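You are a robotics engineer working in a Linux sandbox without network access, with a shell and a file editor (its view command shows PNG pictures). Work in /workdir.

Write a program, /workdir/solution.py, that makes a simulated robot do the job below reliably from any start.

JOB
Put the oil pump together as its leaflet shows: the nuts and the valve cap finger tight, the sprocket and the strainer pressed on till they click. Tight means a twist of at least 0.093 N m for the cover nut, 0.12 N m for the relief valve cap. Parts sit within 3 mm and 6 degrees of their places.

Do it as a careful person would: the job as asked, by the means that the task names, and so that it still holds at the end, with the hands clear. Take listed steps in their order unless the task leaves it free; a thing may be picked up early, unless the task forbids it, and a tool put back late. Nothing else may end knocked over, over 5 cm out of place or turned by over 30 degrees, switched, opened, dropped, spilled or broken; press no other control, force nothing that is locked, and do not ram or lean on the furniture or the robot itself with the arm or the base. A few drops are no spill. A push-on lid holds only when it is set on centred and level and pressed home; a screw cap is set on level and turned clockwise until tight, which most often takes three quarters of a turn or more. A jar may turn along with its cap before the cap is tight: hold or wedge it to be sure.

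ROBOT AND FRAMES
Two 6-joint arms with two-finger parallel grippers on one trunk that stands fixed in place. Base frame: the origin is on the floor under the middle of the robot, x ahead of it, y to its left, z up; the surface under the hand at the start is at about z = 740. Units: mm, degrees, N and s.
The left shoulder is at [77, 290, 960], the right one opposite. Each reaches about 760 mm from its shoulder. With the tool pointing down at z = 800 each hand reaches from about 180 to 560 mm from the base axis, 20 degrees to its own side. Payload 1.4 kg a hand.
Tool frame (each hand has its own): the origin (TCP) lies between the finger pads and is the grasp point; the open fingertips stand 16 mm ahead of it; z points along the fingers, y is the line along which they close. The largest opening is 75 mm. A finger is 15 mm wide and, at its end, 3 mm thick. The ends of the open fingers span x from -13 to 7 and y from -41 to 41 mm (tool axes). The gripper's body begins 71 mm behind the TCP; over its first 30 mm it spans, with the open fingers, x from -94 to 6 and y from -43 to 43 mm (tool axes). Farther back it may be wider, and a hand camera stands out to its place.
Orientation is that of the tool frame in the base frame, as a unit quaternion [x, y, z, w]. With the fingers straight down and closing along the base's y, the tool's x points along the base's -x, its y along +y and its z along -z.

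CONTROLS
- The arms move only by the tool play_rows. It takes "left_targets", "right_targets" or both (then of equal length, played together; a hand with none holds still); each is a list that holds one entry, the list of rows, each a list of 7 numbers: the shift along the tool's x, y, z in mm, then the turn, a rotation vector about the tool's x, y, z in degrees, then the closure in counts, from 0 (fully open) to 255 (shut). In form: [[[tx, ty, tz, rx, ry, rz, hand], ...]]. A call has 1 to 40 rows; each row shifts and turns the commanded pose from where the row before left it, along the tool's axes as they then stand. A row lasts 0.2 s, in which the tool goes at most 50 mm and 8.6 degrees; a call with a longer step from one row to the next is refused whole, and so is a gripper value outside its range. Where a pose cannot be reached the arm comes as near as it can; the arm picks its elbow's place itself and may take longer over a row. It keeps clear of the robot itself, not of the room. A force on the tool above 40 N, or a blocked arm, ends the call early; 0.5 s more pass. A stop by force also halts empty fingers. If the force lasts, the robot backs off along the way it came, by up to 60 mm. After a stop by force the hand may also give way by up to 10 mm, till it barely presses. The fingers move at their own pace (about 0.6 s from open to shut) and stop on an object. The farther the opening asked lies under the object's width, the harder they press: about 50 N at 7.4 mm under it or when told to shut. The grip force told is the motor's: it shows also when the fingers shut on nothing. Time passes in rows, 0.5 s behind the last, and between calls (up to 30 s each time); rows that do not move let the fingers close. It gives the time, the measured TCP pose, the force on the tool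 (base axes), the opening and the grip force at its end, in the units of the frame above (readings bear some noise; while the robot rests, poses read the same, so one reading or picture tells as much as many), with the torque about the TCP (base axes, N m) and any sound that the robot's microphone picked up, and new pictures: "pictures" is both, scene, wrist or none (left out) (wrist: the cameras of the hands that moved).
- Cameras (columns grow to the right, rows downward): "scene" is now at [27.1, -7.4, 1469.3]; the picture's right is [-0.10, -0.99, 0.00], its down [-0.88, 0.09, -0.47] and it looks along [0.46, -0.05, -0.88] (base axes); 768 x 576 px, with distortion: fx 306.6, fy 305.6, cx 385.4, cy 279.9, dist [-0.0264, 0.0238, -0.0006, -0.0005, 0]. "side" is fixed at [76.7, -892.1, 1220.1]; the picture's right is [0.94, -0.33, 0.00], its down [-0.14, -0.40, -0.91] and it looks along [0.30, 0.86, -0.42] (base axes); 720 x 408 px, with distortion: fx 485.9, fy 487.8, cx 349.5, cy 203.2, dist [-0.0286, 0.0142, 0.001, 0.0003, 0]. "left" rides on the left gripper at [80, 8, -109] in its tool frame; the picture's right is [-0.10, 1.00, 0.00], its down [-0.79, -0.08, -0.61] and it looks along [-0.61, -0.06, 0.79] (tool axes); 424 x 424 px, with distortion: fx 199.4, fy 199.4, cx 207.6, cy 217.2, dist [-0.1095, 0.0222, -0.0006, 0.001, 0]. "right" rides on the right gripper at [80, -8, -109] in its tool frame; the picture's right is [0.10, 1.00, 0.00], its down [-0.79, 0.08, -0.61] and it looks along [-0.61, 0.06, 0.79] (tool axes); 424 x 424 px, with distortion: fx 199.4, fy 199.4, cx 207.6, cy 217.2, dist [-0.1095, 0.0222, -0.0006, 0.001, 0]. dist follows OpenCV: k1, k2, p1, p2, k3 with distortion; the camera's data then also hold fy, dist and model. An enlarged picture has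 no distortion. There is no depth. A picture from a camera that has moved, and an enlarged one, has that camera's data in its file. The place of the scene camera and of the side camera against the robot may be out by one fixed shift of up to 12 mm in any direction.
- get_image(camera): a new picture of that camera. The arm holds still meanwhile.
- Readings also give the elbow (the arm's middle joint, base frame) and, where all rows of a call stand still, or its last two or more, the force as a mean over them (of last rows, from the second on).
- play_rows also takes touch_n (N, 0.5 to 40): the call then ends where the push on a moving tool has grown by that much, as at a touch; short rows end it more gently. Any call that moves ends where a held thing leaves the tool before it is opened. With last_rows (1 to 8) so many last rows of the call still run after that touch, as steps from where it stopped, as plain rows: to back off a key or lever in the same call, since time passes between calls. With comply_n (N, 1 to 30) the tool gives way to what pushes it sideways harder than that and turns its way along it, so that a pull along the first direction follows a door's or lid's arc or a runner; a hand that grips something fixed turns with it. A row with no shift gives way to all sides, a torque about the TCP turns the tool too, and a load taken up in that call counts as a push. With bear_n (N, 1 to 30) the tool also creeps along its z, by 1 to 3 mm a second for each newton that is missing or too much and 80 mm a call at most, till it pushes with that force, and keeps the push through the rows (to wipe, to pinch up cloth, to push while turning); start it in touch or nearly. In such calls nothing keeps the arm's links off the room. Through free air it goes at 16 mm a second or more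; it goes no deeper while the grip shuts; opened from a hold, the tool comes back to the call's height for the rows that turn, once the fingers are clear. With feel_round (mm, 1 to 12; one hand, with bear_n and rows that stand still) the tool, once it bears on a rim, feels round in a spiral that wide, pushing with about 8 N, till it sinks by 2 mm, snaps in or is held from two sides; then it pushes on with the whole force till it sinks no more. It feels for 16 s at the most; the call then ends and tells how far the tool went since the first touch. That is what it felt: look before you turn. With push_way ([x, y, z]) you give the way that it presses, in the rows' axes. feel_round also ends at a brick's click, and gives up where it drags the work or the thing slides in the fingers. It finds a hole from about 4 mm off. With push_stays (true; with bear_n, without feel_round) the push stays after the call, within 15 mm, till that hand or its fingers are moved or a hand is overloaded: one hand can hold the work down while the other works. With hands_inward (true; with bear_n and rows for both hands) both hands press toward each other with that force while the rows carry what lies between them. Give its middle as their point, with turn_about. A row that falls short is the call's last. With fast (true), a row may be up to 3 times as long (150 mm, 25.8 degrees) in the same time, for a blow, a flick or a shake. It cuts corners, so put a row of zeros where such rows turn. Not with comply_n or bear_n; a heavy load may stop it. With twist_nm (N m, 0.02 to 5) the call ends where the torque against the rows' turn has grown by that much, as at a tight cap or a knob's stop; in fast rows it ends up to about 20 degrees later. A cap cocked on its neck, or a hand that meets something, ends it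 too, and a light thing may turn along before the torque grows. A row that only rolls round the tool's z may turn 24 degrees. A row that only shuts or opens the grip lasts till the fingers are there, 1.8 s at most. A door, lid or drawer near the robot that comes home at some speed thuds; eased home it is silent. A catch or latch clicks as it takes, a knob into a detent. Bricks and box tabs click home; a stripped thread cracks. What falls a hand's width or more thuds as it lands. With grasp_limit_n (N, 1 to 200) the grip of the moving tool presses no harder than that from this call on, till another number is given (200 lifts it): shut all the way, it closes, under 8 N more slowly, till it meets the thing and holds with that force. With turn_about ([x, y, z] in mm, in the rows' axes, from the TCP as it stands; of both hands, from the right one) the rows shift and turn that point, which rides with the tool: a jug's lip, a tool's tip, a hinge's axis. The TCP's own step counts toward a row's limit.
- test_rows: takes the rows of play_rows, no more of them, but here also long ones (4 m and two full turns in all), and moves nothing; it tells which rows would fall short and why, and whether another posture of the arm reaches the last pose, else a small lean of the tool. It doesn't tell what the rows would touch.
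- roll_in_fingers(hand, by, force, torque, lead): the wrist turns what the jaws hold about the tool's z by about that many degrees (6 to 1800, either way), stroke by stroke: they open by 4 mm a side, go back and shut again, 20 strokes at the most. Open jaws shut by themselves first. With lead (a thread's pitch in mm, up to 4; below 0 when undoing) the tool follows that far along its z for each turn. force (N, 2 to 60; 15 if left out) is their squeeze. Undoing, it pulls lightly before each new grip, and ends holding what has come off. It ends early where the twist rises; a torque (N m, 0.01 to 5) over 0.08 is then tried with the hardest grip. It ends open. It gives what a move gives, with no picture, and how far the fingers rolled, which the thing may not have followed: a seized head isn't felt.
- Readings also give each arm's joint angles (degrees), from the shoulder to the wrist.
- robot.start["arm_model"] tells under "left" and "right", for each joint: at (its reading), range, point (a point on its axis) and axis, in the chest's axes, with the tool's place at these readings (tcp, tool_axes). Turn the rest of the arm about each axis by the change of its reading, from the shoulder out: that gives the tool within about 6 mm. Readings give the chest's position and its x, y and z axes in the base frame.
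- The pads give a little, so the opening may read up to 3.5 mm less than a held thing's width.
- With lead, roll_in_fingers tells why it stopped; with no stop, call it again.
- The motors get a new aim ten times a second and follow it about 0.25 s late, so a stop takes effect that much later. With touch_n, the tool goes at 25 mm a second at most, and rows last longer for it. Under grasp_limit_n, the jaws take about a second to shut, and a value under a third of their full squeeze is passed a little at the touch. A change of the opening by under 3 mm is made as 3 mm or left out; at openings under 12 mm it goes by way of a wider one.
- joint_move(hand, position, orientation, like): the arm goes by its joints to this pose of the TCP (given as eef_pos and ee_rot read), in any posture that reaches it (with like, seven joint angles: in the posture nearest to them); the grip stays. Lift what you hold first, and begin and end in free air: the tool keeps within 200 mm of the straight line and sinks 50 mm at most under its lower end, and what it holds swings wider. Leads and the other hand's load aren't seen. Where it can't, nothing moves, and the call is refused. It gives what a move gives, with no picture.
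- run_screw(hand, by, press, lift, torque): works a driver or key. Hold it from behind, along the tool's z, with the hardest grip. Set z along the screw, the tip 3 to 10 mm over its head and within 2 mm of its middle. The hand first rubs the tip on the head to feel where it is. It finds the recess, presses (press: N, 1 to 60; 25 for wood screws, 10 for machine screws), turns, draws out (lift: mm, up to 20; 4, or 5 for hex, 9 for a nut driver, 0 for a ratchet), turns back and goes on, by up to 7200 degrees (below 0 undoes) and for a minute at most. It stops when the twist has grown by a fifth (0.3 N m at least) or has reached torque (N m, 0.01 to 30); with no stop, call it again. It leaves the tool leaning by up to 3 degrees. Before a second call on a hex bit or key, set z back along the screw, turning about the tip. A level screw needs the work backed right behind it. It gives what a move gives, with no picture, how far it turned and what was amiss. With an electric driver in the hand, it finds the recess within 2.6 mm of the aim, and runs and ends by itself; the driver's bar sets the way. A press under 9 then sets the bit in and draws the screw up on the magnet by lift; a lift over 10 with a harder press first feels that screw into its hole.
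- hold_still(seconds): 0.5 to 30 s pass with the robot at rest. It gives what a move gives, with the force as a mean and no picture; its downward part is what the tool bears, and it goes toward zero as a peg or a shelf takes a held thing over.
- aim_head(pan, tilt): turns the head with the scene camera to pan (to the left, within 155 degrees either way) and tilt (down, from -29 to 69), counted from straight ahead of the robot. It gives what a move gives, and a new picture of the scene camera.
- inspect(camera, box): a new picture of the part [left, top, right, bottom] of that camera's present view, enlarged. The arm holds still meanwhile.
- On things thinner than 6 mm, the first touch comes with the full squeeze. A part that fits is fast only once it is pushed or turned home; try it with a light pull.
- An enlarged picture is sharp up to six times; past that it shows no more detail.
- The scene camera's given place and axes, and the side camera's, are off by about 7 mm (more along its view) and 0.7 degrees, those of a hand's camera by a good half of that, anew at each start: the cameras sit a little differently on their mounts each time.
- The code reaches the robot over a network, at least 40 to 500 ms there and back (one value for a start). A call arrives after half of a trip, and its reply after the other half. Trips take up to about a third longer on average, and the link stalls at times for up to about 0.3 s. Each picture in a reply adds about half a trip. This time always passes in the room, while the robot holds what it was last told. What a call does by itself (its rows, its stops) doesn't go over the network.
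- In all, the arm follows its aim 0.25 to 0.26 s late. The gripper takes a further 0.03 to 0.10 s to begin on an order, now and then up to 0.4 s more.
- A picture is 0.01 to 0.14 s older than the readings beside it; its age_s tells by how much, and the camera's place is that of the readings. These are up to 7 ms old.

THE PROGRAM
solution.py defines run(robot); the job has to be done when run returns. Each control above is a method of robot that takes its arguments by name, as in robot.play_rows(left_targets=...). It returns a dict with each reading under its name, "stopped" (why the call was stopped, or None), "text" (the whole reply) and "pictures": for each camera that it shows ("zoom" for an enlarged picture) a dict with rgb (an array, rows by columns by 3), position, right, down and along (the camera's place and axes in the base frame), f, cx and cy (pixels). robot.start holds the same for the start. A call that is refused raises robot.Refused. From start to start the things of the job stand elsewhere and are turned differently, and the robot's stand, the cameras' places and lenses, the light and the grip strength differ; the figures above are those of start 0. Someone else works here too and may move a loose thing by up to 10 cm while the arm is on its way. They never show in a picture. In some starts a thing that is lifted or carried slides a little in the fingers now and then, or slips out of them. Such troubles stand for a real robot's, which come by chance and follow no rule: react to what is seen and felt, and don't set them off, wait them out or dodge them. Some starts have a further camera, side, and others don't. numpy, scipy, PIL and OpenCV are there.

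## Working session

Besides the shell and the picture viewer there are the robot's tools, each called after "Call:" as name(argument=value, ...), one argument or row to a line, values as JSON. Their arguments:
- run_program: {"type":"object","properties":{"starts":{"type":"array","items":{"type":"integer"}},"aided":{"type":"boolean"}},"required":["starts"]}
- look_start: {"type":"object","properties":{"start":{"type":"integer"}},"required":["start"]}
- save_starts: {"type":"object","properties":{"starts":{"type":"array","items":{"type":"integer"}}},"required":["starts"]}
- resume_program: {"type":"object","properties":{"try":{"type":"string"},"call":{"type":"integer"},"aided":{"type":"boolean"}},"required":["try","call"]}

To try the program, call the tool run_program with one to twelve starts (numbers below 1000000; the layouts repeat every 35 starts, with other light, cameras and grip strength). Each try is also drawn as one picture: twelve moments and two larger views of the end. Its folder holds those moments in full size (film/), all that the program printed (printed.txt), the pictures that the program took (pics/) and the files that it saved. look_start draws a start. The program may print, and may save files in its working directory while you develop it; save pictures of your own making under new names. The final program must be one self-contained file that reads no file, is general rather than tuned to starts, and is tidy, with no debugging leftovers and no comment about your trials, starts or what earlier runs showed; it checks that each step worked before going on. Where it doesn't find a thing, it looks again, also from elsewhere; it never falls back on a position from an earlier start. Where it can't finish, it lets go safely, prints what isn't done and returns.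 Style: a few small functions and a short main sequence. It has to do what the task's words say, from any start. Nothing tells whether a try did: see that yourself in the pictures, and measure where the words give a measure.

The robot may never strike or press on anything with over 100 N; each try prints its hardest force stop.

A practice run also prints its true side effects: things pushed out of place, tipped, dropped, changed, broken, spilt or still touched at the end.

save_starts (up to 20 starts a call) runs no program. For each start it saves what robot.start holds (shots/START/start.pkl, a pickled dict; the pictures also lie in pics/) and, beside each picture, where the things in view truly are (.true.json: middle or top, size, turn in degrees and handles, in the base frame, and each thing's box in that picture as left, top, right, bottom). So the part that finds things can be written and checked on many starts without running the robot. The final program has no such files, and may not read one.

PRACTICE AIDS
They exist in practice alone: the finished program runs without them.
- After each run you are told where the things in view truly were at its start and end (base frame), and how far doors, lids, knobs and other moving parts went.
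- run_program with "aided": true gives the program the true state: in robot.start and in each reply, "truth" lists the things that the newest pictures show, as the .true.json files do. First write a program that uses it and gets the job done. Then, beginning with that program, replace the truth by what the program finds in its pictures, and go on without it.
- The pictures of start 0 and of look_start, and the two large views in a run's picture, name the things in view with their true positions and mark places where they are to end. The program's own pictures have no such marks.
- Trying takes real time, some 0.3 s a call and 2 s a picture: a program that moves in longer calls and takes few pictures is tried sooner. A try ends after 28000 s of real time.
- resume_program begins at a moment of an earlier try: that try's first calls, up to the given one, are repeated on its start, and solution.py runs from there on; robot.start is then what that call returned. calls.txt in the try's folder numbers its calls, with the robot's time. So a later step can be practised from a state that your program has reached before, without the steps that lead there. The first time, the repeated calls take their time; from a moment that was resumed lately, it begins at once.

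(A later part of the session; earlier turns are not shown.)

```bash
cd /workdir; ls src dev | head -80; wc -l src/*.py; cat src/10_geom.py src/20_shapes.py src/25_parts.py
```

```text
dev:
Gbody.pkl
ba0.py
base0.py
build.py
cal1.pkl
cal1.py
cal10.py
cal2.py
cal3.pkl
cal3.py
cal4.py
cal5.pkl
cal5.py
cal6.py
cal7.pkl
cal7.py
cal8.pkl
cal8.py
cal9.py
d_aid.py
d_collect.py
d_e1.py
d_e2.py
d_e3.py
d_fr.py
d_grip.py
d_log.py
ds.py
ed.py
fing.pkl
free.py
fric.py
geo2.py
geo3.py
geo_body.py
georef.py
lay.py
lg.py
lib.py
mock.py
mont.py
mos.py
mounts.pkl
parts.pkl
pick.py
plot.py
raw1.py
s1.txt
s2.txt
says.py
showlog.py
stiff.py
study.py
study2.py
study3.py
t.py
v.png
v1.png
vis0.py

src:
10_geom.py
20_shapes.py
25_parts.py
30_view.py
40_arm.py
50_plan.py
60_calibrate.py
70_skills.py
   84 src/10_geom.py
  117 src/20_shapes.py
   76 src/25_parts.py
  159 src/30_view.py
  207 src/40_arm.py
  158 src/50_plan.py
   68 src/60_calibrate.py
  387 src/70_skills.py
 1256 total
"""Puts the oil pump together in the order of its leaflet.

Every part is found by fitting the edges of its model to camera pictures.  The arms are
calibrated on the pump body first; each grasp and each insertion is then aligned by the
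hand's own camera, and checked afterwards.  Units: mm, degrees, N.  Poses are 4x4 frames.
"""
from dataclasses import dataclass
from functools import cache
from itertools import product

import cv2
import numpy as np
from numpy.linalg import inv, norm
from scipy.optimize import least_squares
from scipy.spatial.transform import Rotation

TABLE_Z = 740.0
UP = np.array([0.0, 0.0, 1.0])


class Trouble(Exception):
    """A step did not work out; the message says which and how."""


# ---------------------------------------------------------------- frames

def frame(p=(0, 0, 0), turn=(0, 0, 0)):
    """A frame from a place and a rotation vector or matrix."""
    T = np.eye(4)
    T[:3, 3] = p
    T[:3, :3] = turn if np.ndim(turn) == 2 else cv2.Rodrigues(np.radians(np.array(turn, float)))[0]
    return T


def spin(axis, angle):
    """Frames that turn about axis 0, 1 or 2; angle may be an array."""
    a = np.radians(angle)
    T = np.tile(np.eye(4), np.shape(a) + (1, 1))
    i, j = (axis + 1) % 3, (axis + 2) % 3
    T[..., i, i] = T[..., j, j] = np.cos(a)
    T[..., j, i] = np.sin(a)
    T[..., i, j] = -np.sin(a)
    return T


def apply(T, points):
    return np.asarray(points, float) @ T[:3, :3].T + T[:3, 3]


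def twist(T):
    """The shift and the rotation vector of a frame, as six numbers."""
    return np.r_[T[:3, 3], Rotation.from_matrix(T[:3, :3]).as_rotvec(degrees=True)]


def raised(T, height):
    return frame((0, 0, height)) @ T


def turned_about(T, point, turn):
    return frame(point, turn) @ frame(-np.asarray(point)) @ T


def yaw_of(T):
    return np.degrees(np.arctan2(T[1, 0], T[0, 0]))


def tilt_of(T):
    return np.degrees(np.arccos(np.clip(T[2, 2], -1, 1)))


def wrap(angle, period=360):
    return (angle + period / 2) % period - period / 2


def matched(goal, T, period=0):
    """The goal, turned about its z to come nearest to a frame; by whole periods, if it has one."""
    yaw = yaw_of(inv(goal) @ T)
    return goal @ spin(2, yaw - wrap(yaw, period) if period else yaw)


def unit(v):
    return v / norm(v, axis=-1, keepdims=True)


# ---------------------------------------------------------------- shapes

def disc(r, x=0, y=0, n=24):
    a = np.arange(n) * 2 * np.pi / n
    return np.c_[x + r * np.cos(a), y + r * np.sin(a)]


def hexagon(across):
    return disc(across / np.sqrt(3), n=6)


def box(x0, x1, y0, y1):
    return np.array([(x1, y1), (x0, y1), (x0, y0), (x1, y0)], float)


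def oblong(length, width, r, n=6):
    centres = box(r - length / 2, length / 2 - r, r - width / 2, width / 2 - r)
    quarters = [np.radians(np.linspace(0, 90, n) + 90 * k) for k in range(4)]
    return np.vstack([c + r * np.c_[np.cos(a), np.sin(a)] for c, a in zip(centres, quarters)])


def toothed(count, flank):
    """A wheel's outline; flank lists (radius, half width) from a tooth's root to its tip."""
    tooth = np.array([(r, -w) for r, w in flank] + flank[::-1])
    return np.vstack([tooth @ spin(2, 360 * k / count)[:2, :2].T for k in range(count)])


@dataclass
class Prism:
    """An outline with holes between two heights.  top, foot and mouth give the chamfers
    at the outline's ends and the holes' upper ends; None leaves that edge out."""
    z0: float
    z1: float
    outline: np.ndarray
    top: float = 0
    foot: float = 0
    holes: tuple = ()
    mouth: float = 0

    def __post_init__(self):
        loops = [self.outline] + [hole[::-1] for hole in self.holes]
        self.loops = [loop[norm(loop - np.roll(loop, 1, 0), axis=1) > 0.05] for loop in loops]
        self.sides = np.vstack([np.c_[loop, np.roll(loop, -1, 0) - loop] for loop in self.loops])

    def blocks(self, points, eye):
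        """Which of the points this prism hides from the eye."""
        ray = eye - points
        ends = (np.array([[self.z0 + 0.05], [self.z1 - 0.05]]) - points[:, 2]) / (ray[:, 2] + 1e-9)
        near, far = np.maximum(ends.min(0), 0), np.minimum(ends.max(0), 1)
        k = np.flatnonzero(near < far)
        x, y, dx, dy = self.sides.T
        x, y, rx, ry = x - points[k, :1], y - points[k, 1:2], ray[k, :1], ray[k, 1:2]
        det = rx * dy - ry * dx + 1e-12
        along_side, along_ray = (x * ry - y * rx) / det, (x * dy - y * dx) / det
        crossed = (along_side >= 0) & (along_side < 1)
        before = (crossed & (along_ray < near[k, None])).sum(1)
        hidden = np.zeros(len(points), bool)
        hidden[k] = (before % 2 == 1) | ((crossed & (along_ray < far[k, None])).sum(1) > before)
        return hidden

    def edges(self):
        """Yields start, end, the step off the solid, both faces' normals, and whether the edge is smooth."""
        for k, loop in enumerate(self.loops):
            top, foot = (self.mouth, None if self.foot is None else 0) if k else (self.top, self.foot)
            loop = np.c_[loop, np.zeros(len(loop))]
            normal = np.cross(unit(np.roll(loop, -1, 0) - loop), UP)
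            before = np.roll(normal, 1, 0)
            bend = (normal * before).sum(1)
            mitre = (normal + before) / (1 + bend[:, None])
            for z, chamfer, way in ((self.z1, top, UP), (self.z0, foot, -UP)):
                if chamfer is not None:
                    ring = loop - mitre * chamfer + z * UP
                    for a, b, n in zip(ring, np.roll(ring, -1, 0), normal):
                        yield a, b, n * (chamfer + 0.1), way, n + way * (chamfer > 0), False
                if chamfer:
                    ring = loop + z * UP - way * chamfer
                    for a, b, n in zip(ring, np.roll(ring, -1, 0), normal):
                        yield a, b, n * 0.1 + way * chamfer, n, n + way, False
            for p, m, n0, n1, smooth in zip(loop, mitre, before, normal, bend > 0.6):
                yield p + (self.z0 + (foot or 0)) * UP, p + (self.z1 - (top or 0)) * UP, m * 0.1, n0, n1, smooth


def blocked(prisms, T, points, eye):
    """Which points are hidden from the eye by prisms that stand at T."""
    points, eye = apply(inv(T), points), apply(inv(T), eye)
    return np.any([prism.blocks(points, eye) for prism in prisms], axis=0)


class Shape:
    """Prisms and loose wires, with points spread along their edges."""

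    def __init__(self, prisms=(), wires=(), step=1.5):
        self.prisms = list(prisms)
        edges = [edge for prism in prisms for edge in prism.edges()]
        edges += [(a, b, *np.zeros((3, 3)), False) for wire in wires for a, b in zip(wire, wire[1:])]
        start, end, off, *faces, smooth = (np.array(column) for column in zip(*edges))
        counts = np.maximum(1, np.round(norm(end - start, axis=1) / step)).astype(int)
        edge = np.repeat(np.arange(len(edges)), counts)
        part = np.concatenate([(np.arange(n) + 0.5) / n for n in counts])
        self.points = start[edge] + part[:, None] * (end - start)[edge]
        self.tangents, self.off, self.smooth = unit(end - start)[edge], off[edge], smooth[edge]
        self.faces = np.array(faces)[:, edge]
        self.middle = (self.points.min(0) + self.points.max(0)) / 2
        self.size = 2 * norm(self.points - self.middle, axis=1).max()

    def seen(self, T, eye, most=None):
        """Indices of the edge points that show from the eye when the shape stands at T."""
        eye = apply(inv(T), eye)
        facing = ((eye - self.points) * self.faces).sum(2)
        k = np.flatnonzero((facing.max(0) >= 0) & ~(self.smooth & (facing.min(0) > 0)))
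        if most and len(k) > most:
            k = k[np.linspace(0, len(k) - 1, most).astype(int)]
        for prism in self.prisms:
            k = k[~prism.blocks(self.points[k] + self.off[k], eye)]
        return k


# ---------------------------------------------------------------- the pump and its parts

STUDS = ((47, 0), (-46, 30), (-46, -30))
DRIVE_X, IDLER_X, VALVE_X, SOCKET_X = -16, 16, 94, -92
FLOOR_Z, DECK_Z, STUD_Z, VALVE_Z, SOCKET_Z = 26.3, 51.0, 68.2, 72.0, 52.0
CASING = oblong(116, 84, 10)
TEETH = toothed(8, [(10.35, 2.2), (15.8, 2.6), (19.65, 0.9)])


@dataclass(eq=False)
class Kind:
    """A kind of thing.  Its shape repeats every period degrees about z (0: round).  The fingers
    close on grip = (x, z, width), at multiples of flats degrees (0: anywhere), with squeeze N."""
    name: str
    shape: Shape
    period: float = 360
    grip: tuple = None
    flats: float = 0
    squeeze: float = 200

    def variants(self, T, count=6):
        """The frame, turned about its z in steps that cover the shape's period."""
        return list(T @ spin(2, np.arange(count) * self.period / count)) if 0 < self.period < 180 else [T]


BODY = Kind("pump body", Shape([
    Prism(0, 11.2, box(-124.85, 124.85, -59.85, 59.85), foot=None),
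    Prism(11.2, FLOOR_Z, CASING, top=None),
    Prism(FLOOR_Z, DECK_Z, CASING, foot=None, holes=[oblong(73, 41, 20.5, 9)]),
    Prism(FLOOR_Z, 51.3, disc(4.7, IDLER_X, n=16), top=0.8),
    Prism(11.2, VALVE_Z, disc(16.9, VALVE_X, n=32), holes=[disc(8.2, VALVE_X)], mouth=1.55),
    Prism(11.2, SOCKET_Z, disc(16.9, SOCKET_X, n=32), holes=[disc(9.2, SOCKET_X)], mouth=1.55),
    *(Prism(DECK_Z, STUD_Z, disc(3.9, *stud, n=16), top=0.8, foot=None) for stud in STUDS)], step=2))
DRIVE = Kind("drive gear", Shape([
    Prism(0, 10, disc(6), top=None, foot=1.3), Prism(10, 34.8, TEETH),
    Prism(34.8, 83.2, disc(6), top=1.5)]), 45, (0, 65, 12))
IDLER = Kind("idler gear", Shape([Prism(0, 25, TEETH, holes=[disc(5.4)], mouth=1.15)]), 45, (0, 13, 38.5), 22.5)
COVER = Kind("cover", Shape([
    Prism(1.7, 7.9, CASING, holes=[disc(4.75, *stud) for stud in STUDS]),
    Prism(7.9, 30, disc(13.95, DRIVE_X), holes=[disc(6.5, DRIVE_X)])], step=2), 360, (DRIVE_X, 19, 27.6))
NUT = Kind("nut", Shape([
    Prism(0.2, 1.8, disc(8.85), top=0.4),
    Prism(1.8, 12.8, hexagon(13), holes=[disc(4.3)])], step=0.8), 60, (0, 4.5, 13), 60)
PLUNGER = Kind("plunger", Shape([Prism(0, 22, disc(8), top=0.55, foot=2)], step=0.8), 0, (0, 12.5, 16))
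SPRING = Kind("spring", Shape([Prism(1, 27, disc(7), holes=[disc(4.9)])], step=1), 0, (0, 16, 14), squeeze=15)
CAP = Kind("valve cap", Shape([
    Prism(0, 6.5, disc(7.8), top=None, foot=1), Prism(6.5, 8.55, disc(13.6)),
    Prism(8.55, 19.5, hexagon(22)[::-1, ::-1], top=1.05)], step=1), 60, (0, 11.5, 22.5), 60)
SPROCKET = Kind("sprocket", Shape([
    Prism(0.2, 5.1, toothed(18, [(22.65, 2.9), (27, 0.78)])),
    Prism(5.1, 19.8, disc(12), top=1.95)]), 20, (0, 8, 24))
STRAINER = Kind("strainer", Shape([
    Prism(0, 7.2, disc(9), foot=1.1), Prism(7.2, 11, disc(9), foot=None),
    Prism(11, 50, disc(9), foot=None), Prism(55.8, 68.2, disc(24.2, n=36), top=1.45)]), 0, (0, 56, 48))
GEAR_BOARD = Kind("gear board", Shape([Prism(0, 18, oblong(224, 80, 3, 3))], step=4), 180)
VALVE_BOARD = Kind("valve board", Shape([Prism(0, 24, oblong(230, 64, 3, 3))], step=4), 180)
LEAFLET = Kind("leaflet", Shape([Prism(0, 13.25 * k, box(9.65 * (k - 11), 97, -212, 212)) for k in range(1, 21)], step=99))


@dataclass(eq=False)
class Thing:
    kind: Kind
    pose: np.ndarray
    fitted: bool = False
    held: np.ndarray = None
    origin: np.ndarray = None

    @property
    def middle(self):
        return apply(self.pose, self.kind.shape.middle)

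    @property
    def solid(self):
        return self.kind.shape.prisms, self.pose
```

```bash
cd /workdir; cat src/30_view.py src/40_arm.py
```

```text
# ---------------------------------------------------------------- pictures

class View:
    """A picture, its camera's frame and the solids, as (prisms, frame), that stand in the way."""

    def __init__(self, picture, camera=None, screens=()):
        self.rgb = picture["rgb"]
        axes = np.c_[picture["right"], picture["down"], picture["along"]]
        given = frame(picture["position"], Rotation.from_matrix(axes).as_matrix())
        self.camera = given if camera is None else camera
        self.focal = np.array([picture["f"], picture.get("fy", picture["f"])])
        self.centre = np.array([picture["cx"], picture["cy"]])
        self.dist = picture.get("dist")
        self.extent = np.array(self.rgb.shape[1::-1])
        self.screens = list(screens)
        level = cv2.GaussianBlur(self.rgb.astype(np.float32), (0, 0), 0.8)
        self.light = cv2.GaussianBlur(level, (0, 0), 2) + 20
        self.slope = [cv2.Sobel(level, cv2.CV_32F, *order) / 8 for order in ((1, 0), (0, 1))]
        self.maps = {}

    @property
    def eye(self):
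        return self.camera[:3, 3]

    def pixels(self, points):
        local = (np.asarray(points) - self.eye) @ self.camera[:3, :3]
        flat = local[..., :2] / np.maximum(local[..., 2:], 1)
        if self.dist is not None:
            square = np.minimum((flat ** 2).sum(-1, keepdims=True), 3)
            flat = flat * (1 + self.dist[0] * square + self.dist[1] * square ** 2)
        return flat * self.focal + self.centre

    def rays(self, pixels):
        flat = bent = (np.asarray(pixels) - self.centre) / self.focal
        for _ in range(0 if self.dist is None else 6):
            square = (flat ** 2).sum(-1, keepdims=True)
            flat = bent / (1 + self.dist[0] * square + self.dist[1] * square ** 2)
        return unit(np.concatenate([flat, np.ones_like(flat[..., :1])], -1) @ self.camera[:3, :3].T)

    def on_level(self, pixels, z):
        rays = self.rays(pixels)
        return self.eye + rays * (z - self.eye[2]) / np.minimum(rays[..., 2:], -1e-3)

    def scale(self, point):
        """Pixels per millimetre at a point."""
        return self.focal[0] / max((point - self.eye) @ self.camera[:3, 2], 1)

    def inside(self, pixels, border=3):
        return ((pixels >= border) & (pixels < self.extent - border)).all(-1)

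    def depths(self, T, reach, count):
        """The frame, moved toward and away from the camera by up to reach mm."""
        return [frame(unit(T[:3, 3] - self.eye) * shift) @ T for shift in np.linspace(-reach, reach, count)]

    def trace(self, shape, T, most=900):
        """The shape's edge points in sight: their model places, pixels and normals in the picture."""
        k = shape.seen(T, self.eye, most)
        points = apply(T, shape.points[k])
        pixels = self.pixels(points)
        shown = self.inside(pixels)
        for prisms, stand in self.screens:
            shown[shown] = ~blocked(prisms, stand, points[shown], self.eye)
        k, points, pixels = k[shown], points[shown], pixels[shown]
        along = self.pixels(points + 0.1 * shape.tangents[k] @ T[:3, :3].T) - pixels
        return shape.points[k], pixels, unit(along[:, ::-1] * (1, -1) + 1e-12)

    def edges_near(self, pixels, normals, reach):
        """For each pixel, the offset along its normal to the likeliest edge, and that edge's strength."""
        steps = np.arange(-np.ceil(2 * reach) - 1, np.ceil(2 * reach) + 2) / 2
        lines = (pixels[:, None] + steps[:, None] * normals[:, None]).astype(np.float32)
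        light = cv2.remap(self.light, lines, None, cv2.INTER_NEAREST, borderMode=cv2.BORDER_REPLICATE)
        gx, gy = (cv2.remap(slope, lines, None, cv2.INTER_CUBIC) / light.mean(1, keepdims=True) for slope in self.slope)
        nx, ny = normals.T.astype(np.float32)[:, :, None, None]
        across, along = norm(gx * nx + gy * ny, axis=2), norm(gx * ny - gy * nx, axis=2)
        left, mid, right = across[:, :-2], across[:, 1:-1], across[:, 2:]
        strength = edginess(mid, along[:, 1:-1]) * ((mid >= left) & (mid > right))
        best = np.arange(len(pixels)), (strength / (1 + (1.5 * steps[1:-1] / reach) ** 2)).argmax(1)
        bulge = np.minimum(left[best] - 2 * mid[best] + right[best], -1e-9)
        return steps[1:-1][best[1]] + np.clip((left[best] - right[best]) / bulge / 4, -0.5, 0.5), strength[best]

    def edge_maps(self, shrink):
        """Widened edge strength for eight directions, at a reduced size."""
        if shrink not in self.maps:
            gx, gy = (cv2.resize(slope / self.light, None, fx=1 / shrink, fy=1 / shrink, interpolation=cv2.INTER_AREA)
                      * np.float32(np.sqrt(shrink)) for slope in self.slope)
            parts = [norm(gx * np.float32(np.cos(a)) + gy * np.float32(np.sin(a)), axis=2)
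                     for a in np.arange(8) * np.pi / 8]
            maps = [edginess(parts[k], parts[(k + 4) % 8]) for k in range(8)]
            self.maps[shrink] = [cv2.GaussianBlur(cv2.dilate(m, np.ones((2, 2))), (0, 0), 0.8) for m in maps]
        return self.maps[shrink]

    def slide(self, shape, T, reach, level=True):
        """Slides the shape over the picture by up to reach mm to where it meets the most edges.
        Returns (score, frame); it keeps its height if level, else it swings about the camera."""
        middle = apply(T, shape.middle)
        scale = self.scale(middle)
        shrink = int(np.clip(round(min(scale * shape.size / 45, 4)), 1, 4))
        _, pixels, normals = self.trace(shape, T, 220)
        if len(pixels) < 12:
            return 0.0, T
        maps, r = self.edge_maps(shrink), int(reach * scale / shrink) + 1
        height, width = maps[0].shape
        votes = np.zeros((2 * r + 1, 2 * r + 1), np.float32)
        ways = np.round(np.arctan2(normals[:, 1], normals[:, 0]) * 8 / np.pi).astype(int) % 8
        for (x, y), way in zip(((pixels + 0.5) / shrink + 0.5).astype(int).tolist(), ways.tolist()):
            x0, x1, y0, y1 = max(x - r, 0), min(x + r + 1, width), max(y - r, 0), min(y + r + 1, height)
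            votes[y0 - y + r:y1 - y + r, x0 - x + r:x1 - x + r] += maps[way][y0:y1, x0:x1]
        shift = (np.array(np.unravel_index(votes.argmax(), votes.shape))[::-1] - r) * shrink
        target = self.pixels(middle) + shift
        ray = self.rays(target)
        if level and ray[2] < -0.35:
            T = frame(self.on_level(target, middle[2]) - middle) @ T
        else:
            T = turned_about(T, self.eye, np.degrees(np.cross(unit(middle - self.eye), ray)))
        return float(votes.max() / len(pixels)), T

    def fit(self, shape, T, slack, axes=np.eye(3), reach=5.0, prior=None):
        """Draws the shape's edges onto the picture's.  slack is how far the shape may stray from
        the prior (or T) along and about the axes.  Returns (share of edges found, frame)."""
        prior = T if prior is None else prior
        pivot = frame(apply(prior, shape.middle), axes)
        stray = twist(inv(pivot) @ T @ inv(prior) @ pivot)
        stiffness = 1 / np.square(slack)
        score = 0.0
        for reach in np.maximum(reach * np.array([1, 0.8, 0.6, 0.45, 0.35, 0.25, 0]), 1.5):
            model, pixels, normals = self.trace(shape, T)
            if len(model) < 12:
                return 0.0, T
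            offsets, strength = self.edges_near(pixels, normals, reach)

            def misses(x):
                moved = pivot @ frame(x[:3], x[3:]) @ inv(pivot) @ prior
                return ((self.pixels(apply(moved, model)) - pixels) * normals).sum(1) - offsets

            miss = misses(stray)
            slopes = np.stack([misses(stray + 0.01 * e) - miss for e in np.eye(6)], 1) / 0.01
            for _ in range(3):
                weight = strength / (1 + (miss / (0.4 * reach)) ** 2) ** 1.5 * min(1, 150 / len(miss))
                weighted = slopes.T * weight / (reach / 2) ** 2
                step = -np.linalg.solve(weighted @ slopes + np.diag(stiffness), weighted @ miss + stiffness * stray)
                stray, miss = stray + step, miss + slopes @ step
            T = pivot @ frame(stray[:3], stray[3:]) @ inv(pivot) @ prior
            score = float(np.mean(strength * (abs(miss) < 1)))
        return score, T

    def locate(self, shape, guesses, reach, slack, axes=np.eye(3), level=True, keep=3, rough=0):
        """The best fit, as (score, frame), that grows out of one of the guessed frames.
        With rough, a first fit reaches for edges that are so many pixels away."""
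        slid = sorted((self.slide(shape, T, reach, level) for T in guesses), key=lambda found: -found[0])
        slid = [self.fit(shape, T, slack, axes, rough)[1] if rough else T for _, T in slid[:keep]]
        return max((self.fit(shape, T, slack, axes) for T in slid), key=lambda found: found[0])


def edginess(across, along):
    """Edge strength, 0 to 1, from the picture's slope across an edge and along it."""
    strength = np.maximum(across - 1.5 * along, 0)
    return strength / (strength + 0.02)


# ---------------------------------------------------------------- arms

LINKS = [(2, (20, 0, 0)), (1, (0, 0, 264)), (1, (-60, 0, 245)), (1, (0, 0, 74)), (0, (0, 0, 0)), (2, (44, 0, 166.3))]
LOWEST, HIGHEST = np.array([-140, -80, 28, -86, -84, -114]), np.array([140, 112, 168, 86, 84, 114])
STIFFNESS = np.array([1400, 1400, 1400, 175, 175, 175])  # N mm per degree
OPEN = 75
PINCH = np.array([0, 0, 10.0])
FINGER = np.array([(-52, -75, 22), (-20, -31, 9), (2, -15.5, 4.5), (15, -4.5, 3)])
PADS = Shape(wires=[np.array(wire) * (1, side, 1) for side in (1, -1) for wire in (
    [(6.1, 37.5, 14.6), (-4.7, 37.5, 14.6), (-15.5, 37.5, 3.3), (-29.8, 37.5, -18.7)],
    [(6.4, 39.9, 14.1), (8.1, 42.6, -8.7)])], step=0.7)


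def forward(q):
    """The tool's frame, from the arm's foot, at these joint angles."""
    T = np.eye(4)
    for angle, (axis, link) in zip(np.moveaxis(np.asarray(q, float), -1, 0), LINKS):
        T = T @ spin(axis, angle) @ frame(link)
    return T


def backward(T):
    """The joint angles that give these tool frames; NaN where they are out of reach."""
    wrist = T[..., :3, 3] - T[..., :3, :3] @ LINKS[5][1]
    yaw = np.degrees(np.arctan2(wrist[..., 1], wrist[..., 0]))
    M = spin(2, -yaw) @ T
    pitch = np.arctan2(M[..., 0, 2], M[..., 2, 2]) % (2 * np.pi)
    sway, roll = -np.arcsin(M[..., 1, 2].clip(-1, 1)), np.arctan2(M[..., 1, 0], M[..., 1, 1])
    x = np.hypot(wrist[..., 0], wrist[..., 1]) - 20 - 74 * np.sin(pitch)
    z = wrist[..., 2] - 74 * np.cos(pitch)
    upper, fore = 264, np.hypot(60, 245)
    cosine = (x * x + z * z - upper ** 2 - fore ** 2) / (2 * upper * fore)
    bend = np.arccos(np.where(abs(cosine) <= 1, cosine, np.nan))
    shoulder = np.arctan2(x, z) - np.arctan2(fore * np.sin(bend), upper + fore * np.cos(bend))
    elbow = bend + np.arctan2(60, 245)
    return np.stack([yaw, *np.degrees([shoulder, elbow, pitch - shoulder - elbow, sway, roll])], -1)


def camera_room(q):
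    """How many mm the hand's camera has to spare beside the arm's own foot."""
    x, y, z = np.moveaxis(forward(q)[..., :3, :] @ (80, 0, -109, 1), -1, 0)
    return np.sqrt(x * x + y * y + np.maximum(z, 0) ** 2) - 102


def leeway(q):
    """About how many degrees the joints keep from where they cannot go; negative or NaN beyond that."""
    return np.minimum(np.minimum(q - LOWEST, HIGHEST - q).min(-1), camera_room(q) / 3)


def finger_section(z):
    """How far back a finger reaches and how thick it is at this z of the tool frame."""
    return np.interp(z, FINGER[:, 0], FINGER[:, 1]), np.interp(z, FINGER[:, 0], FINGER[:, 2])


def fingers(width):
    """The fingers at an opening, as prisms in the tool frame."""
    levels = (-52, -30, -15, -4, 4, 10, 16)
    return [Prism(z0, z1, box(back, 7.5, *sorted((side * width / 2, side * (width / 2 + thick)))))
            for z0, z1 in zip(levels, levels[1:]) for back, thick in [finger_section(z0)] for side in (1, -1)]


@cache
def finger_points(width):
    return np.array([(x, side * (width / 2 + y), z) for z in (15, 12, 9, 5, 1, -4, -10, -17, -25, -34, -43, -52)
                     for back, thick in [finger_section(z)] for x in np.linspace(back, 7, 2 + int((7 - back) / 6))
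                     for y in (0, thick) for side in (1, -1)])


def block_points(x0, x1, half, z0, z1):
    axes = [np.linspace(a, b, 2 + int((b - a) / 22)) for a, b in ((x0, x1), (-half, half), (z0, z1))]
    return np.array([p for p in product(*axes) if p[0] in (x0, x1) or abs(p[1]) == half or p[2] == z1])


PALM = np.vstack([block_points(-96, 8, 48, -100, -62), block_points(-90, -5, 42, -240, -110),
                  block_points(66, 96, 20, -135, -100), block_points(10, 50, 12, -155, -125)])


def eased(corners):
    """The tool's frames, a row apart, on a way through joint angles that slows down at each of them."""
    path = []
    for a, b in zip(corners, corners[1:]):
        fine = forward(np.linspace(a, b, 9))
        steps = np.array([twist(inv(A) @ B) for A, B in zip(fine, fine[1:])])
        count = int(np.ceil(8 * 1.25 * max(norm(steps[:, :3], axis=1).max() / 40, norm(steps[:, 3:], axis=1).max() / 8)))
        u = np.linspace(0, 1, count + 1)[1:, None]
        path.extend(forward(a + (b - a) * (u + u * u * (3 - 2 * u)) / 2))
    return path


class Arm:
    """One arm.  Its pose is where the tool truly is: the readings, corrected by calibration."""

    def __init__(self, robot, name):
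        self.robot, self.name, self.side = robot, name, 1 if name == "left" else -1
        self.lens = robot.start["pictures"][name]
        self.stand = self.foot = frame((60, 300 * self.side, 960))
        axes = np.c_[(-0.0976 * self.side, 0.9952, 0), (-0.787, -0.0772 * self.side, -0.612),
                     (-0.609, -0.0597 * self.side, 0.791)]
        self.mount = self.bracket = frame((80.1, 7.85 * self.side, -109.2), Rotation.from_matrix(axes).as_matrix())
        self.offsets, self.magnify, self.closure = np.zeros(6), 1.0, 0
        self.parking = np.array([40.0 * self.side, -22, 112, 86, 0, 0])
        self.load, self.clicked = None, False
        self.note(robot.start)
        self.aim = forward(self.q)

    def note(self, reply):
        turn = Rotation.from_quat(reply[f"{self.name}_ee_rot"]).as_matrix()
        self.q = backward(inv(self.stand) @ frame(reply[f"{self.name}_eef_pos"], turn))
        self.width, self.stopped = reply[f"{self.name}_grip_width"], reply["stopped"]
        self.clicked |= any(sound in str(reply.get("heard")) for sound in ("snap", "click"))

    def tool(self, q):
        return self.foot @ forward(q + self.offsets)

    def solve(self, T):
        return backward(inv(self.foot) @ T) - self.offsets

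    @property
    def pose(self):
        return self.tool(self.q)

    @property
    def lag(self):
        """How far the tool stays above its command: a measure of how hard it rests on something."""
        return apply(forward(self.q), PINCH)[2] - apply(self.aim, PINCH)[2]

    def play(self, frames=(), rest=1, **options):
        """Takes the commanded pose through frames, given from the arm's stand, a row each."""
        frames = [self.aim, *self.reachable(frames)]
        rows = [twist(inv(a) @ b) for a, b in zip(frames, frames[1:])] + [np.zeros(6)] * rest
        for first in range(0, len(rows), 40):
            targets = [[*map(float, row), self.closure] for row in rows[first:first + 40]]
            self.note(self.robot.play_rows(**{f"{self.name}_targets": [targets]}, **options))
            if self.stopped:
                break
        self.aim = forward(self.q) if self.stopped else frames[-1]

    def reachable(self, solution):
        if not np.isfinite(solution).all():
            raise Trouble(f"the {self.name} arm cannot reach that far")
        return solution

    def slide(self, T, step=8.0, point=PINCH):
        """Moves the command by the way from where the tool is to a pose, which also makes up for
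        friction and load.  point is the place in the tool frame that matters most."""
        want, now = forward(self.reachable(self.solve(T))), forward(self.q)
        shift = apply(want, point) - apply(now, point)
        turn = twist(want @ inv(now))[3:]
        turn *= norm(turn) > 0.7
        count = 2 + int(max(norm(shift) / step, norm(turn) / 5))
        self.play([frame(u * shift) @ turned_about(self.aim, apply(self.aim, point), u * turn)
                   for u in np.arange(1, count + 1) / count])

    def rise(self, height):
        self.slide(raised(self.pose, height))

    def descend(self, T, heights, point=PINCH):
        """Lowers the tool over a pose by stations; each makes up for what the one before missed."""
        for height in heights:
            self.slide(raised(T, height), point=point)

    def wiggle(self, radius, turn):
        """Circles the command round where it is, turning it to and fro."""
        u = np.linspace(0, 1, 33)[1:]
        self.play([frame(size * radius * np.array([np.cos(a), np.sin(a), 0]))
                   @ turned_about(self.aim, apply(self.aim, PINCH), (0, 0, size * turn * np.sin(a / 2)))
                   for a, size in zip(8 * np.pi * u, np.sin(np.pi * u))])

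    def swing(self, axis, angle, sink=0, **options):
        """Turns the tool about the upright line through a point."""
        now, shares = forward(self.q), np.linspace(0, 1, int(abs(angle) / 8) + 2)[1:]
        frames = forward(self.solve(np.array([turned_about(self.pose, axis, (0, 0, angle * u)) for u in shares])))
        frames[:, :3, :3] = self.aim[:3, :3] @ now[:3, :3].T @ frames[:, :3, :3]
        frames[:, :3, 3] += self.aim[:3, 3] - now[:3, 3] - sink * UP
        self.play(frames, **options)

    def push(self, T, point, force):
        """Pushes straight down with a point of the tool that is held up at the pose T: each joint
        is commanded beyond that pose by as much as it gives under the force."""
        q = self.solve(T)
        levers = (self.tool(q + 0.01 * np.eye(6)) - self.tool(q))[:, 2] @ (*point, 1) / np.radians(0.01)
        way = twist(inv(self.aim) @ forward(np.clip(q - force * levers / STIFFNESS, LOWEST, HIGHEST)))
        shares = np.linspace(0, 1, 4 + int(norm(way) / 6))[1:]
        self.play([self.aim @ frame(u * way[:3], u * way[3:]) for u in shares], rest=3)

    def ease(self):
        """Ends any push: the arm is sent to where it is."""
        T = self.stand @ forward(self.q)
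        self.note(self.robot.joint_move(hand=self.name, position=T[:3, 3].tolist(),
                                        orientation=Rotation.from_matrix(T[:3, :3]).as_quat().tolist()))
        self.aim = inv(self.stand) @ T

    def open_to(self, width, **options):
        self.closure = int(np.clip(round(255 * (1 - width / OPEN)), 0, 255))
        self.play(**options)

    def look(self, point, span, screens=()):
        """An enlarged view from the hand's camera that covers span mm about a point."""
        wide = View(self.lens, self.pose @ self.mount)
        half = np.clip(span * wide.scale(point), 71, wide.extent.min() - 2) / 2
        centre = np.clip(wide.pixels(point), half + 0.5, wide.extent - half - 0.5)
        picture = self.robot.inspect(camera=self.name, box=[*map(float, np.r_[centre - half, centre + half])])
        view = View(picture["pictures"]["zoom"], wide.camera, [(fingers(self.width), self.pose), *screens])
        view.focal *= self.magnify
        return view
```

```bash
cd /workdir; cat src/50_plan.py src/60_calibrate.py
```

```text
# ---------------------------------------------------------------- planning

PITCHES = np.array([0, 8, -8, 16, -16, 24, -24, 31, -31, 37, -37, 43, -42, -46, -52, -58])
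GAP = 5
HOVER = 30
PLATFORM = Thing(Kind("platform", Shape([Prism(0, 852, box(-100, 170, -452, 452))], step=200)), np.eye(4))


class Relief:
    """The heights of the table and of the things on it, on a millimetre grid."""
    CORNER, SIZE = np.array([-200, -1000]), np.array([1250, 1900])

    def __init__(self, things):
        corners = [apply(thing.pose, [(*p, z) for p in prism.outline for z in (prism.z0, prism.z1)])
                   for thing in [PLATFORM, *things] for prism in thing.kind.shape.prisms]
        self.fine = np.full(self.SIZE[::-1], TABLE_Z, np.float32)
        for points in sorted(corners, key=lambda points: points[:, 2].max()):
            hull = cv2.convexHull(np.round(points[:, :2] - self.CORNER).astype(np.int32))
            cv2.fillConvexPoly(self.fine, hull, points[:, 2].max())
        self.near, self.coarse = (cv2.dilate(self.fine, np.ones((n, n), np.uint8)) for n in (7, 23))

    def above(self, heights, frames, points):
        """For each frame, how far the lowest of its points stays above the heights."""
        x, y, z = np.moveaxis(frames[..., :3, :3] @ points.T + frames[..., :3, 3:], -2, 0)
        i, j = (np.clip(v - c + 0.5, 0, n - 1).astype(int) for v, c, n in zip((x, y), self.CORNER, self.SIZE))
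        return (z - heights[j, i]).min(-1)

    def headroom(self, tools, carried):
        """How far the hand, and points that ride with it, stay above everything, low things unseen included."""
        return self.above(np.maximum(self.coarse, TABLE_Z + 30), tools, np.vstack([PALM, carried]))


def grasps(thing):
    """Tool frames, in the thing's frame, that hold it with the jaws closing level."""
    (x, low, _), axis = thing.kind.grip, thing.pose[:3, 2]
    if abs(axis[2]) > 0.99:
        flats = thing.kind.flats or 15
        headings = yaw_of(thing.pose) + np.add.outer(np.arange(0, 360, flats), (0, -15, 15) if flats == 60 else (0,)).ravel()
    else:
        headings = np.degrees(np.arctan2(axis[1], axis[0])) + np.array([0, 180])
    held = (frame(turn=thing.pose[:3, :3].T) @ spin(2, headings[:, None]) @ spin(1, 180 + PITCHES)).reshape(-1, 4, 4)
    tips = np.array([(7, 0, 15), (-4.5, 0, 15), (-15.5, 0, 2)])
    held[:, :3, 3] = (x, 0, low) - held[:, :3, :3] @ PINCH
    held[:, 2, 3] -= (held[:, 2, :3] @ (tips - PINCH).T).min(1)
    lowest = ((thing.pose @ held)[:, 2] @ np.c_[tips, np.ones(3)].T).min(1)
    held[:, :3, 3] += np.maximum(TABLE_Z + 2 - lowest, 0)[:, None] * thing.pose[2, :3]
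    return held


def askew(kind, grasp):
    """By how many degrees the jaws stand off the thing's flats in these grasps."""
    closing = np.degrees(np.arctan2(grasp[..., 1, 1], grasp[..., 0, 1]))
    return wrap(closing - 90, kind.flats) if kind.flats else 0 * closing


def effort(arm, tools, width, relief, rise=HOVER):
    """How awkward it is to lower the hand to each of these poses; infinite where it cannot be done."""
    q = np.array([arm.solve(tools), arm.solve(raised(tools, rise))])
    room = leeway(q).min(0)
    cost, fit = np.full(room.shape, np.inf), room > 3
    tools, points = tools[fit], finger_points(round(min(width + 2 * GAP, OPEN)))
    palm = relief.above(relief.coarse, tools, PALM)
    free = (relief.above(relief.fine, tools, points) > 0.5) & (palm > 3)
    tight = 4 * (relief.above(relief.near, tools, points) < 0.5) + np.maximum(15 - palm, 0) / 4
    lean = np.degrees(np.arccos(np.clip(-tools[:, 2, 2], -1, 1)))
    stretch = np.maximum(55 - q[:, fit, 2].min(0), 0)
    cost[fit] = np.where(free, 16 / room[fit] + (stretch / 8) ** 2 + (lean / 22) ** 2 + tight, np.inf)
    return cost


@dataclass
class Transfer:
    """An arm takes a thing at the grasp (tool frame in the thing's) and brings it to the goal."""
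    cost: float
    arm: Arm = None
    grasp: np.ndarray = None
    goal: np.ndarray = None


def transfers(arms, thing, goals, relief, rise=HOVER, turns=(0,)):
    """For each goal, the easiest way to bring the thing there in one go and to give it the turns."""
    held, width = grasps(thing), thing.kind.grip[2]
    best = [Transfer(np.inf)] * len(goals)
    for arm in arms:
        taking = effort(arm, thing.pose @ held, width, relief) + abs(askew(thing.kind, held)) / 4
        fit = np.isfinite(taking)
        if fit.any():
            tools = goals[:, None, None] @ spin(2, turns)[:, None] @ held[fit]
            costs = taking[fit] + effort(arm, tools, width, relief, rise).max(1)
            best = [min(known, Transfer(row.min(), arm, held[fit][row.argmin()], goal), key=cost_of)
                    for known, row, goal in zip(best, costs, goals)]
    return best


def cost_of(transfer):
    return transfer.cost


def free_spots(things, relief, radius):
    """A few empty places on the table, among the things and as far from them as may be."""
    room = cv2.distanceTransform((relief.fine == TABLE_Z).astype(np.uint8), cv2.DIST_L2, 3)
    among = cv2.convexHull(np.float32([thing.pose[:2, 3] for thing in things]))
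    spots = [np.array(p) for p in product(range(230, 600, 10), range(-400, 400, 10))
             if cv2.pointPolygonTest(among, p, True) > 0]
    spots = [(min(room[tuple((p - relief.CORNER)[::-1])] - radius, 60) - norm(p - (330, 0)) / 8, p) for p in spots
             if room[tuple((p - relief.CORNER)[::-1])] > radius + 12]
    chosen = []
    for _, p in sorted(spots, key=lambda spot: -spot[0]):
        if all(norm(p - other) > 90 for other in chosen):
            chosen.append(p)
    return chosen[:5]


def rests(thing, others, relief):
    """For some free spots, the poses in which the thing could be put down there: upright, or as it lies."""
    stances = [np.eye(4)]
    if tilt_of(thing.pose) > 60:
        stances.append(frame((*-thing.middle[:2], -TABLE_Z)) @ thing.pose)
    return [frame((*spot, TABLE_Z)) @ spin(2, np.arange(0, 360, 20)) @ stance
            for spot in free_spots([thing, *others], relief, thing.kind.shape.size / 2) for stance in stances]


def plan(arms, thing, goals, others, *needs):
    """The first transfer on the thing's easiest way to a goal, and whether it ends there."""
    relief = Relief(others)
    best = direct = min(transfers(arms, thing, goals, relief, *needs), key=cost_of)
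    for poses in rests(thing, others, relief) if direct.cost > 14 else []:
        alike = tilt_of(poses[0]) < 1 and thing.kind.period < 360
        for first in sorted(transfers(arms, thing, poses, relief), key=cost_of)[:1 if alike else None]:
            if first.cost + 8 < best.cost:
                then = min(transfers(arms, Thing(thing.kind, first.goal), goals, relief, *needs), key=cost_of)
                first.cost += then.cost + 8
                best = min(best, first, key=cost_of)
    if best.cost == np.inf:
        raise Trouble(f"no way was found to bring the {thing.kind.name} to its place")
    return best, best is direct


def travel(arm, q, relief, load=()):
    """Moves an arm to joint angles, no higher over the things than it needs.  load: points of what it holds."""
    ends = np.array([arm.q, arm.reachable(q)])
    carried = np.vstack([finger_points(round(arm.width)), np.reshape(load, (-1, 3))])
    places, rooms = arm.tool(ends)[:, None, :3, 3], relief.headroom(arm.tool(ends), carried)[:, None]
    ways = []
    for lift, out in sorted(product((0, 3, 6, 10, 14, 19, 25, 32, 40), (0, 10, 22)), key=sum):
        high = np.clip(ends + (0, -lift, -out, 0.7 * (lift + out), 0, 0), LOWEST, HIGHEST)
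        across = np.linspace(*high, 80)
        tools = arm.tool(across)
        needed = np.minimum((rooms - 2 + norm(tools[:, :3, 3] - places, axis=2) / 2).min(0), 25)
        ways.append((min((relief.headroom(tools, carried) - needed).min(), camera_room(across).min()), high))
        if ways[-1][0] >= 0:
            break
    way = eased([arm.q, *max(ways, key=lambda way: way[0])[1], q])
    drift = twist(inv(forward(arm.q)) @ arm.aim)
    fading = np.linspace(1, 0, len(way) + 1)[1:]
    arm.play([T @ frame(u * drift[:3], u * drift[3:]) for T, u in zip(way, fading)], rest=2)
    if arm.stopped or abs(arm.q - q).max() > 5:
        raise Trouble(f"the {arm.name} arm did not arrive: {arm.stopped or 'it was held up'}")
# ---------------------------------------------------------------- calibration

def viewpoints(arm, point, relief, count, far=(240, 420)):
    """Joint angles, as unlike each other as may be, from which the hand's camera sees a point."""
    rng, n = np.random.default_rng(0), 6000
    tools = spin(2, rng.uniform(-180, 180, n)) @ spin(1, rng.uniform(140, 210, n)) @ spin(0, rng.uniform(-20, 20, n))
    distance = rng.uniform(*far, n)
    tools[:, :3, 3] = point - tools[:, :3, :3] @ unit(np.array([-0.42, 0, 0.9])) * distance[:, None]
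    tools[:, :3, 3] -= tools[:, :3, :3] @ arm.mount[:3, 3]
    q = arm.solve(tools)
    fit = (leeway(q) > 4) & (q[:, 2] > 45) & (tools[:, 0, 3] > 200) & (q[:, 0] * arm.side < 45)
    fit[fit] = relief.headroom(tools[fit], finger_points(OPEN)) > 60
    q, distance = q[fit], distance[fit]
    chosen = [q[distance.argmin()]] if len(q) else []
    while 0 < len(chosen) < count:
        apart = np.min([norm((q - other) * (2, 2, 2, 1, 1, 0.6), axis=1) for other in chosen], 0)
        chosen.append(q[(apart - 0.3 * distance).argmax()])
    return sorted(chosen, key=lambda q: q[5])


def adjust(arm, body, pads, sights):
    """Fits the arm's foot, joint offsets and camera to what the camera saw: its own pads, and
    the body from several postures.  Returns by how many mm each sight is missed."""
    spread = np.r_[10, 5, 3, 0.6, 0.6, [2.5] * 6, [3.5] * 3, [0.3] * 3, 0.007]
    centre = frame(body.kind.shape.middle)
    q, seen = (np.array(column) for column in zip(*sights))
    seen = seen @ centre

    def misses(x):
        x = x * spread
        arm.foot, arm.offsets = arm.stand @ frame(x[:3], (*x[3:5], 0)), x[5:11]
        arm.mount, arm.magnify = frame(x[11:14]) @ arm.bracket @ frame(turn=x[14:17]), 1 + x[17]
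        deep = np.ones((4, 4))
        deep[2, 3] = arm.magnify
        gaps = inv(body.pose @ centre) @ arm.tool(q) @ arm.mount @ (seen * deep)
        turns = Rotation.from_matrix(gaps[:, :3, :3]).as_rotvec(degrees=True)
        return np.r_[gaps[:, :3, 3].ravel() / 0.6, turns.ravel() / 0.15,
                     (apply(arm.mount, pads * deep[:3, 3]) - PINCH) / 0.25, x / spread]

    x = least_squares(misses, np.zeros(18), max_nfev=15).x
    x = least_squares(misses, x, loss="soft_l1", f_scale=1.5, max_nfev=25).x
    return 0.6 * norm(misses(x)[:3 * len(q)].reshape(-1, 3), axis=1)


def calibrate(arm, body, relief):
    """Learns where the hand and its camera truly are, by looking at the body from all round."""
    postures, sights, pads = viewpoints(arm, body.middle, relief, 8), [], None
    for q in postures:
        travel(arm, q, relief)
        if pads is None:
            view = arm.look(apply(arm.pose, PINCH), 105)
            view.screens = []
            score, T = view.locate(PADS, view.depths(arm.pose, 12, 9), 9, (4, 4, 4, 0.3, 0.3, 0.3), level=False)
            pads = apply(inv(view.camera) @ T, PINCH) if score > 0.6 else None
        view = arm.look(body.middle, 290 if sights else 350)
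        guesses = [turned_about(T, body.middle, (0, 0, yaw)) for T in view.depths(body.pose, 20, 3) for yaw in (-4, 0, 4)]
        score, T = view.locate(BODY.shape, guesses, 80, (25, 25, 25, 6, 6, 6), level=False, rough=25)
        if score > 0.48:
            seen = inv(view.camera) @ T
            seen[2, 3] /= arm.magnify
            sights.append((arm.q, seen))
            if pads is not None:
                misses = adjust(arm, body, pads, sights)
    if pads is None or len(sights) < 4:
        raise Trouble(f"the {arm.name} hand's camera could not be calibrated")
    return misses
```

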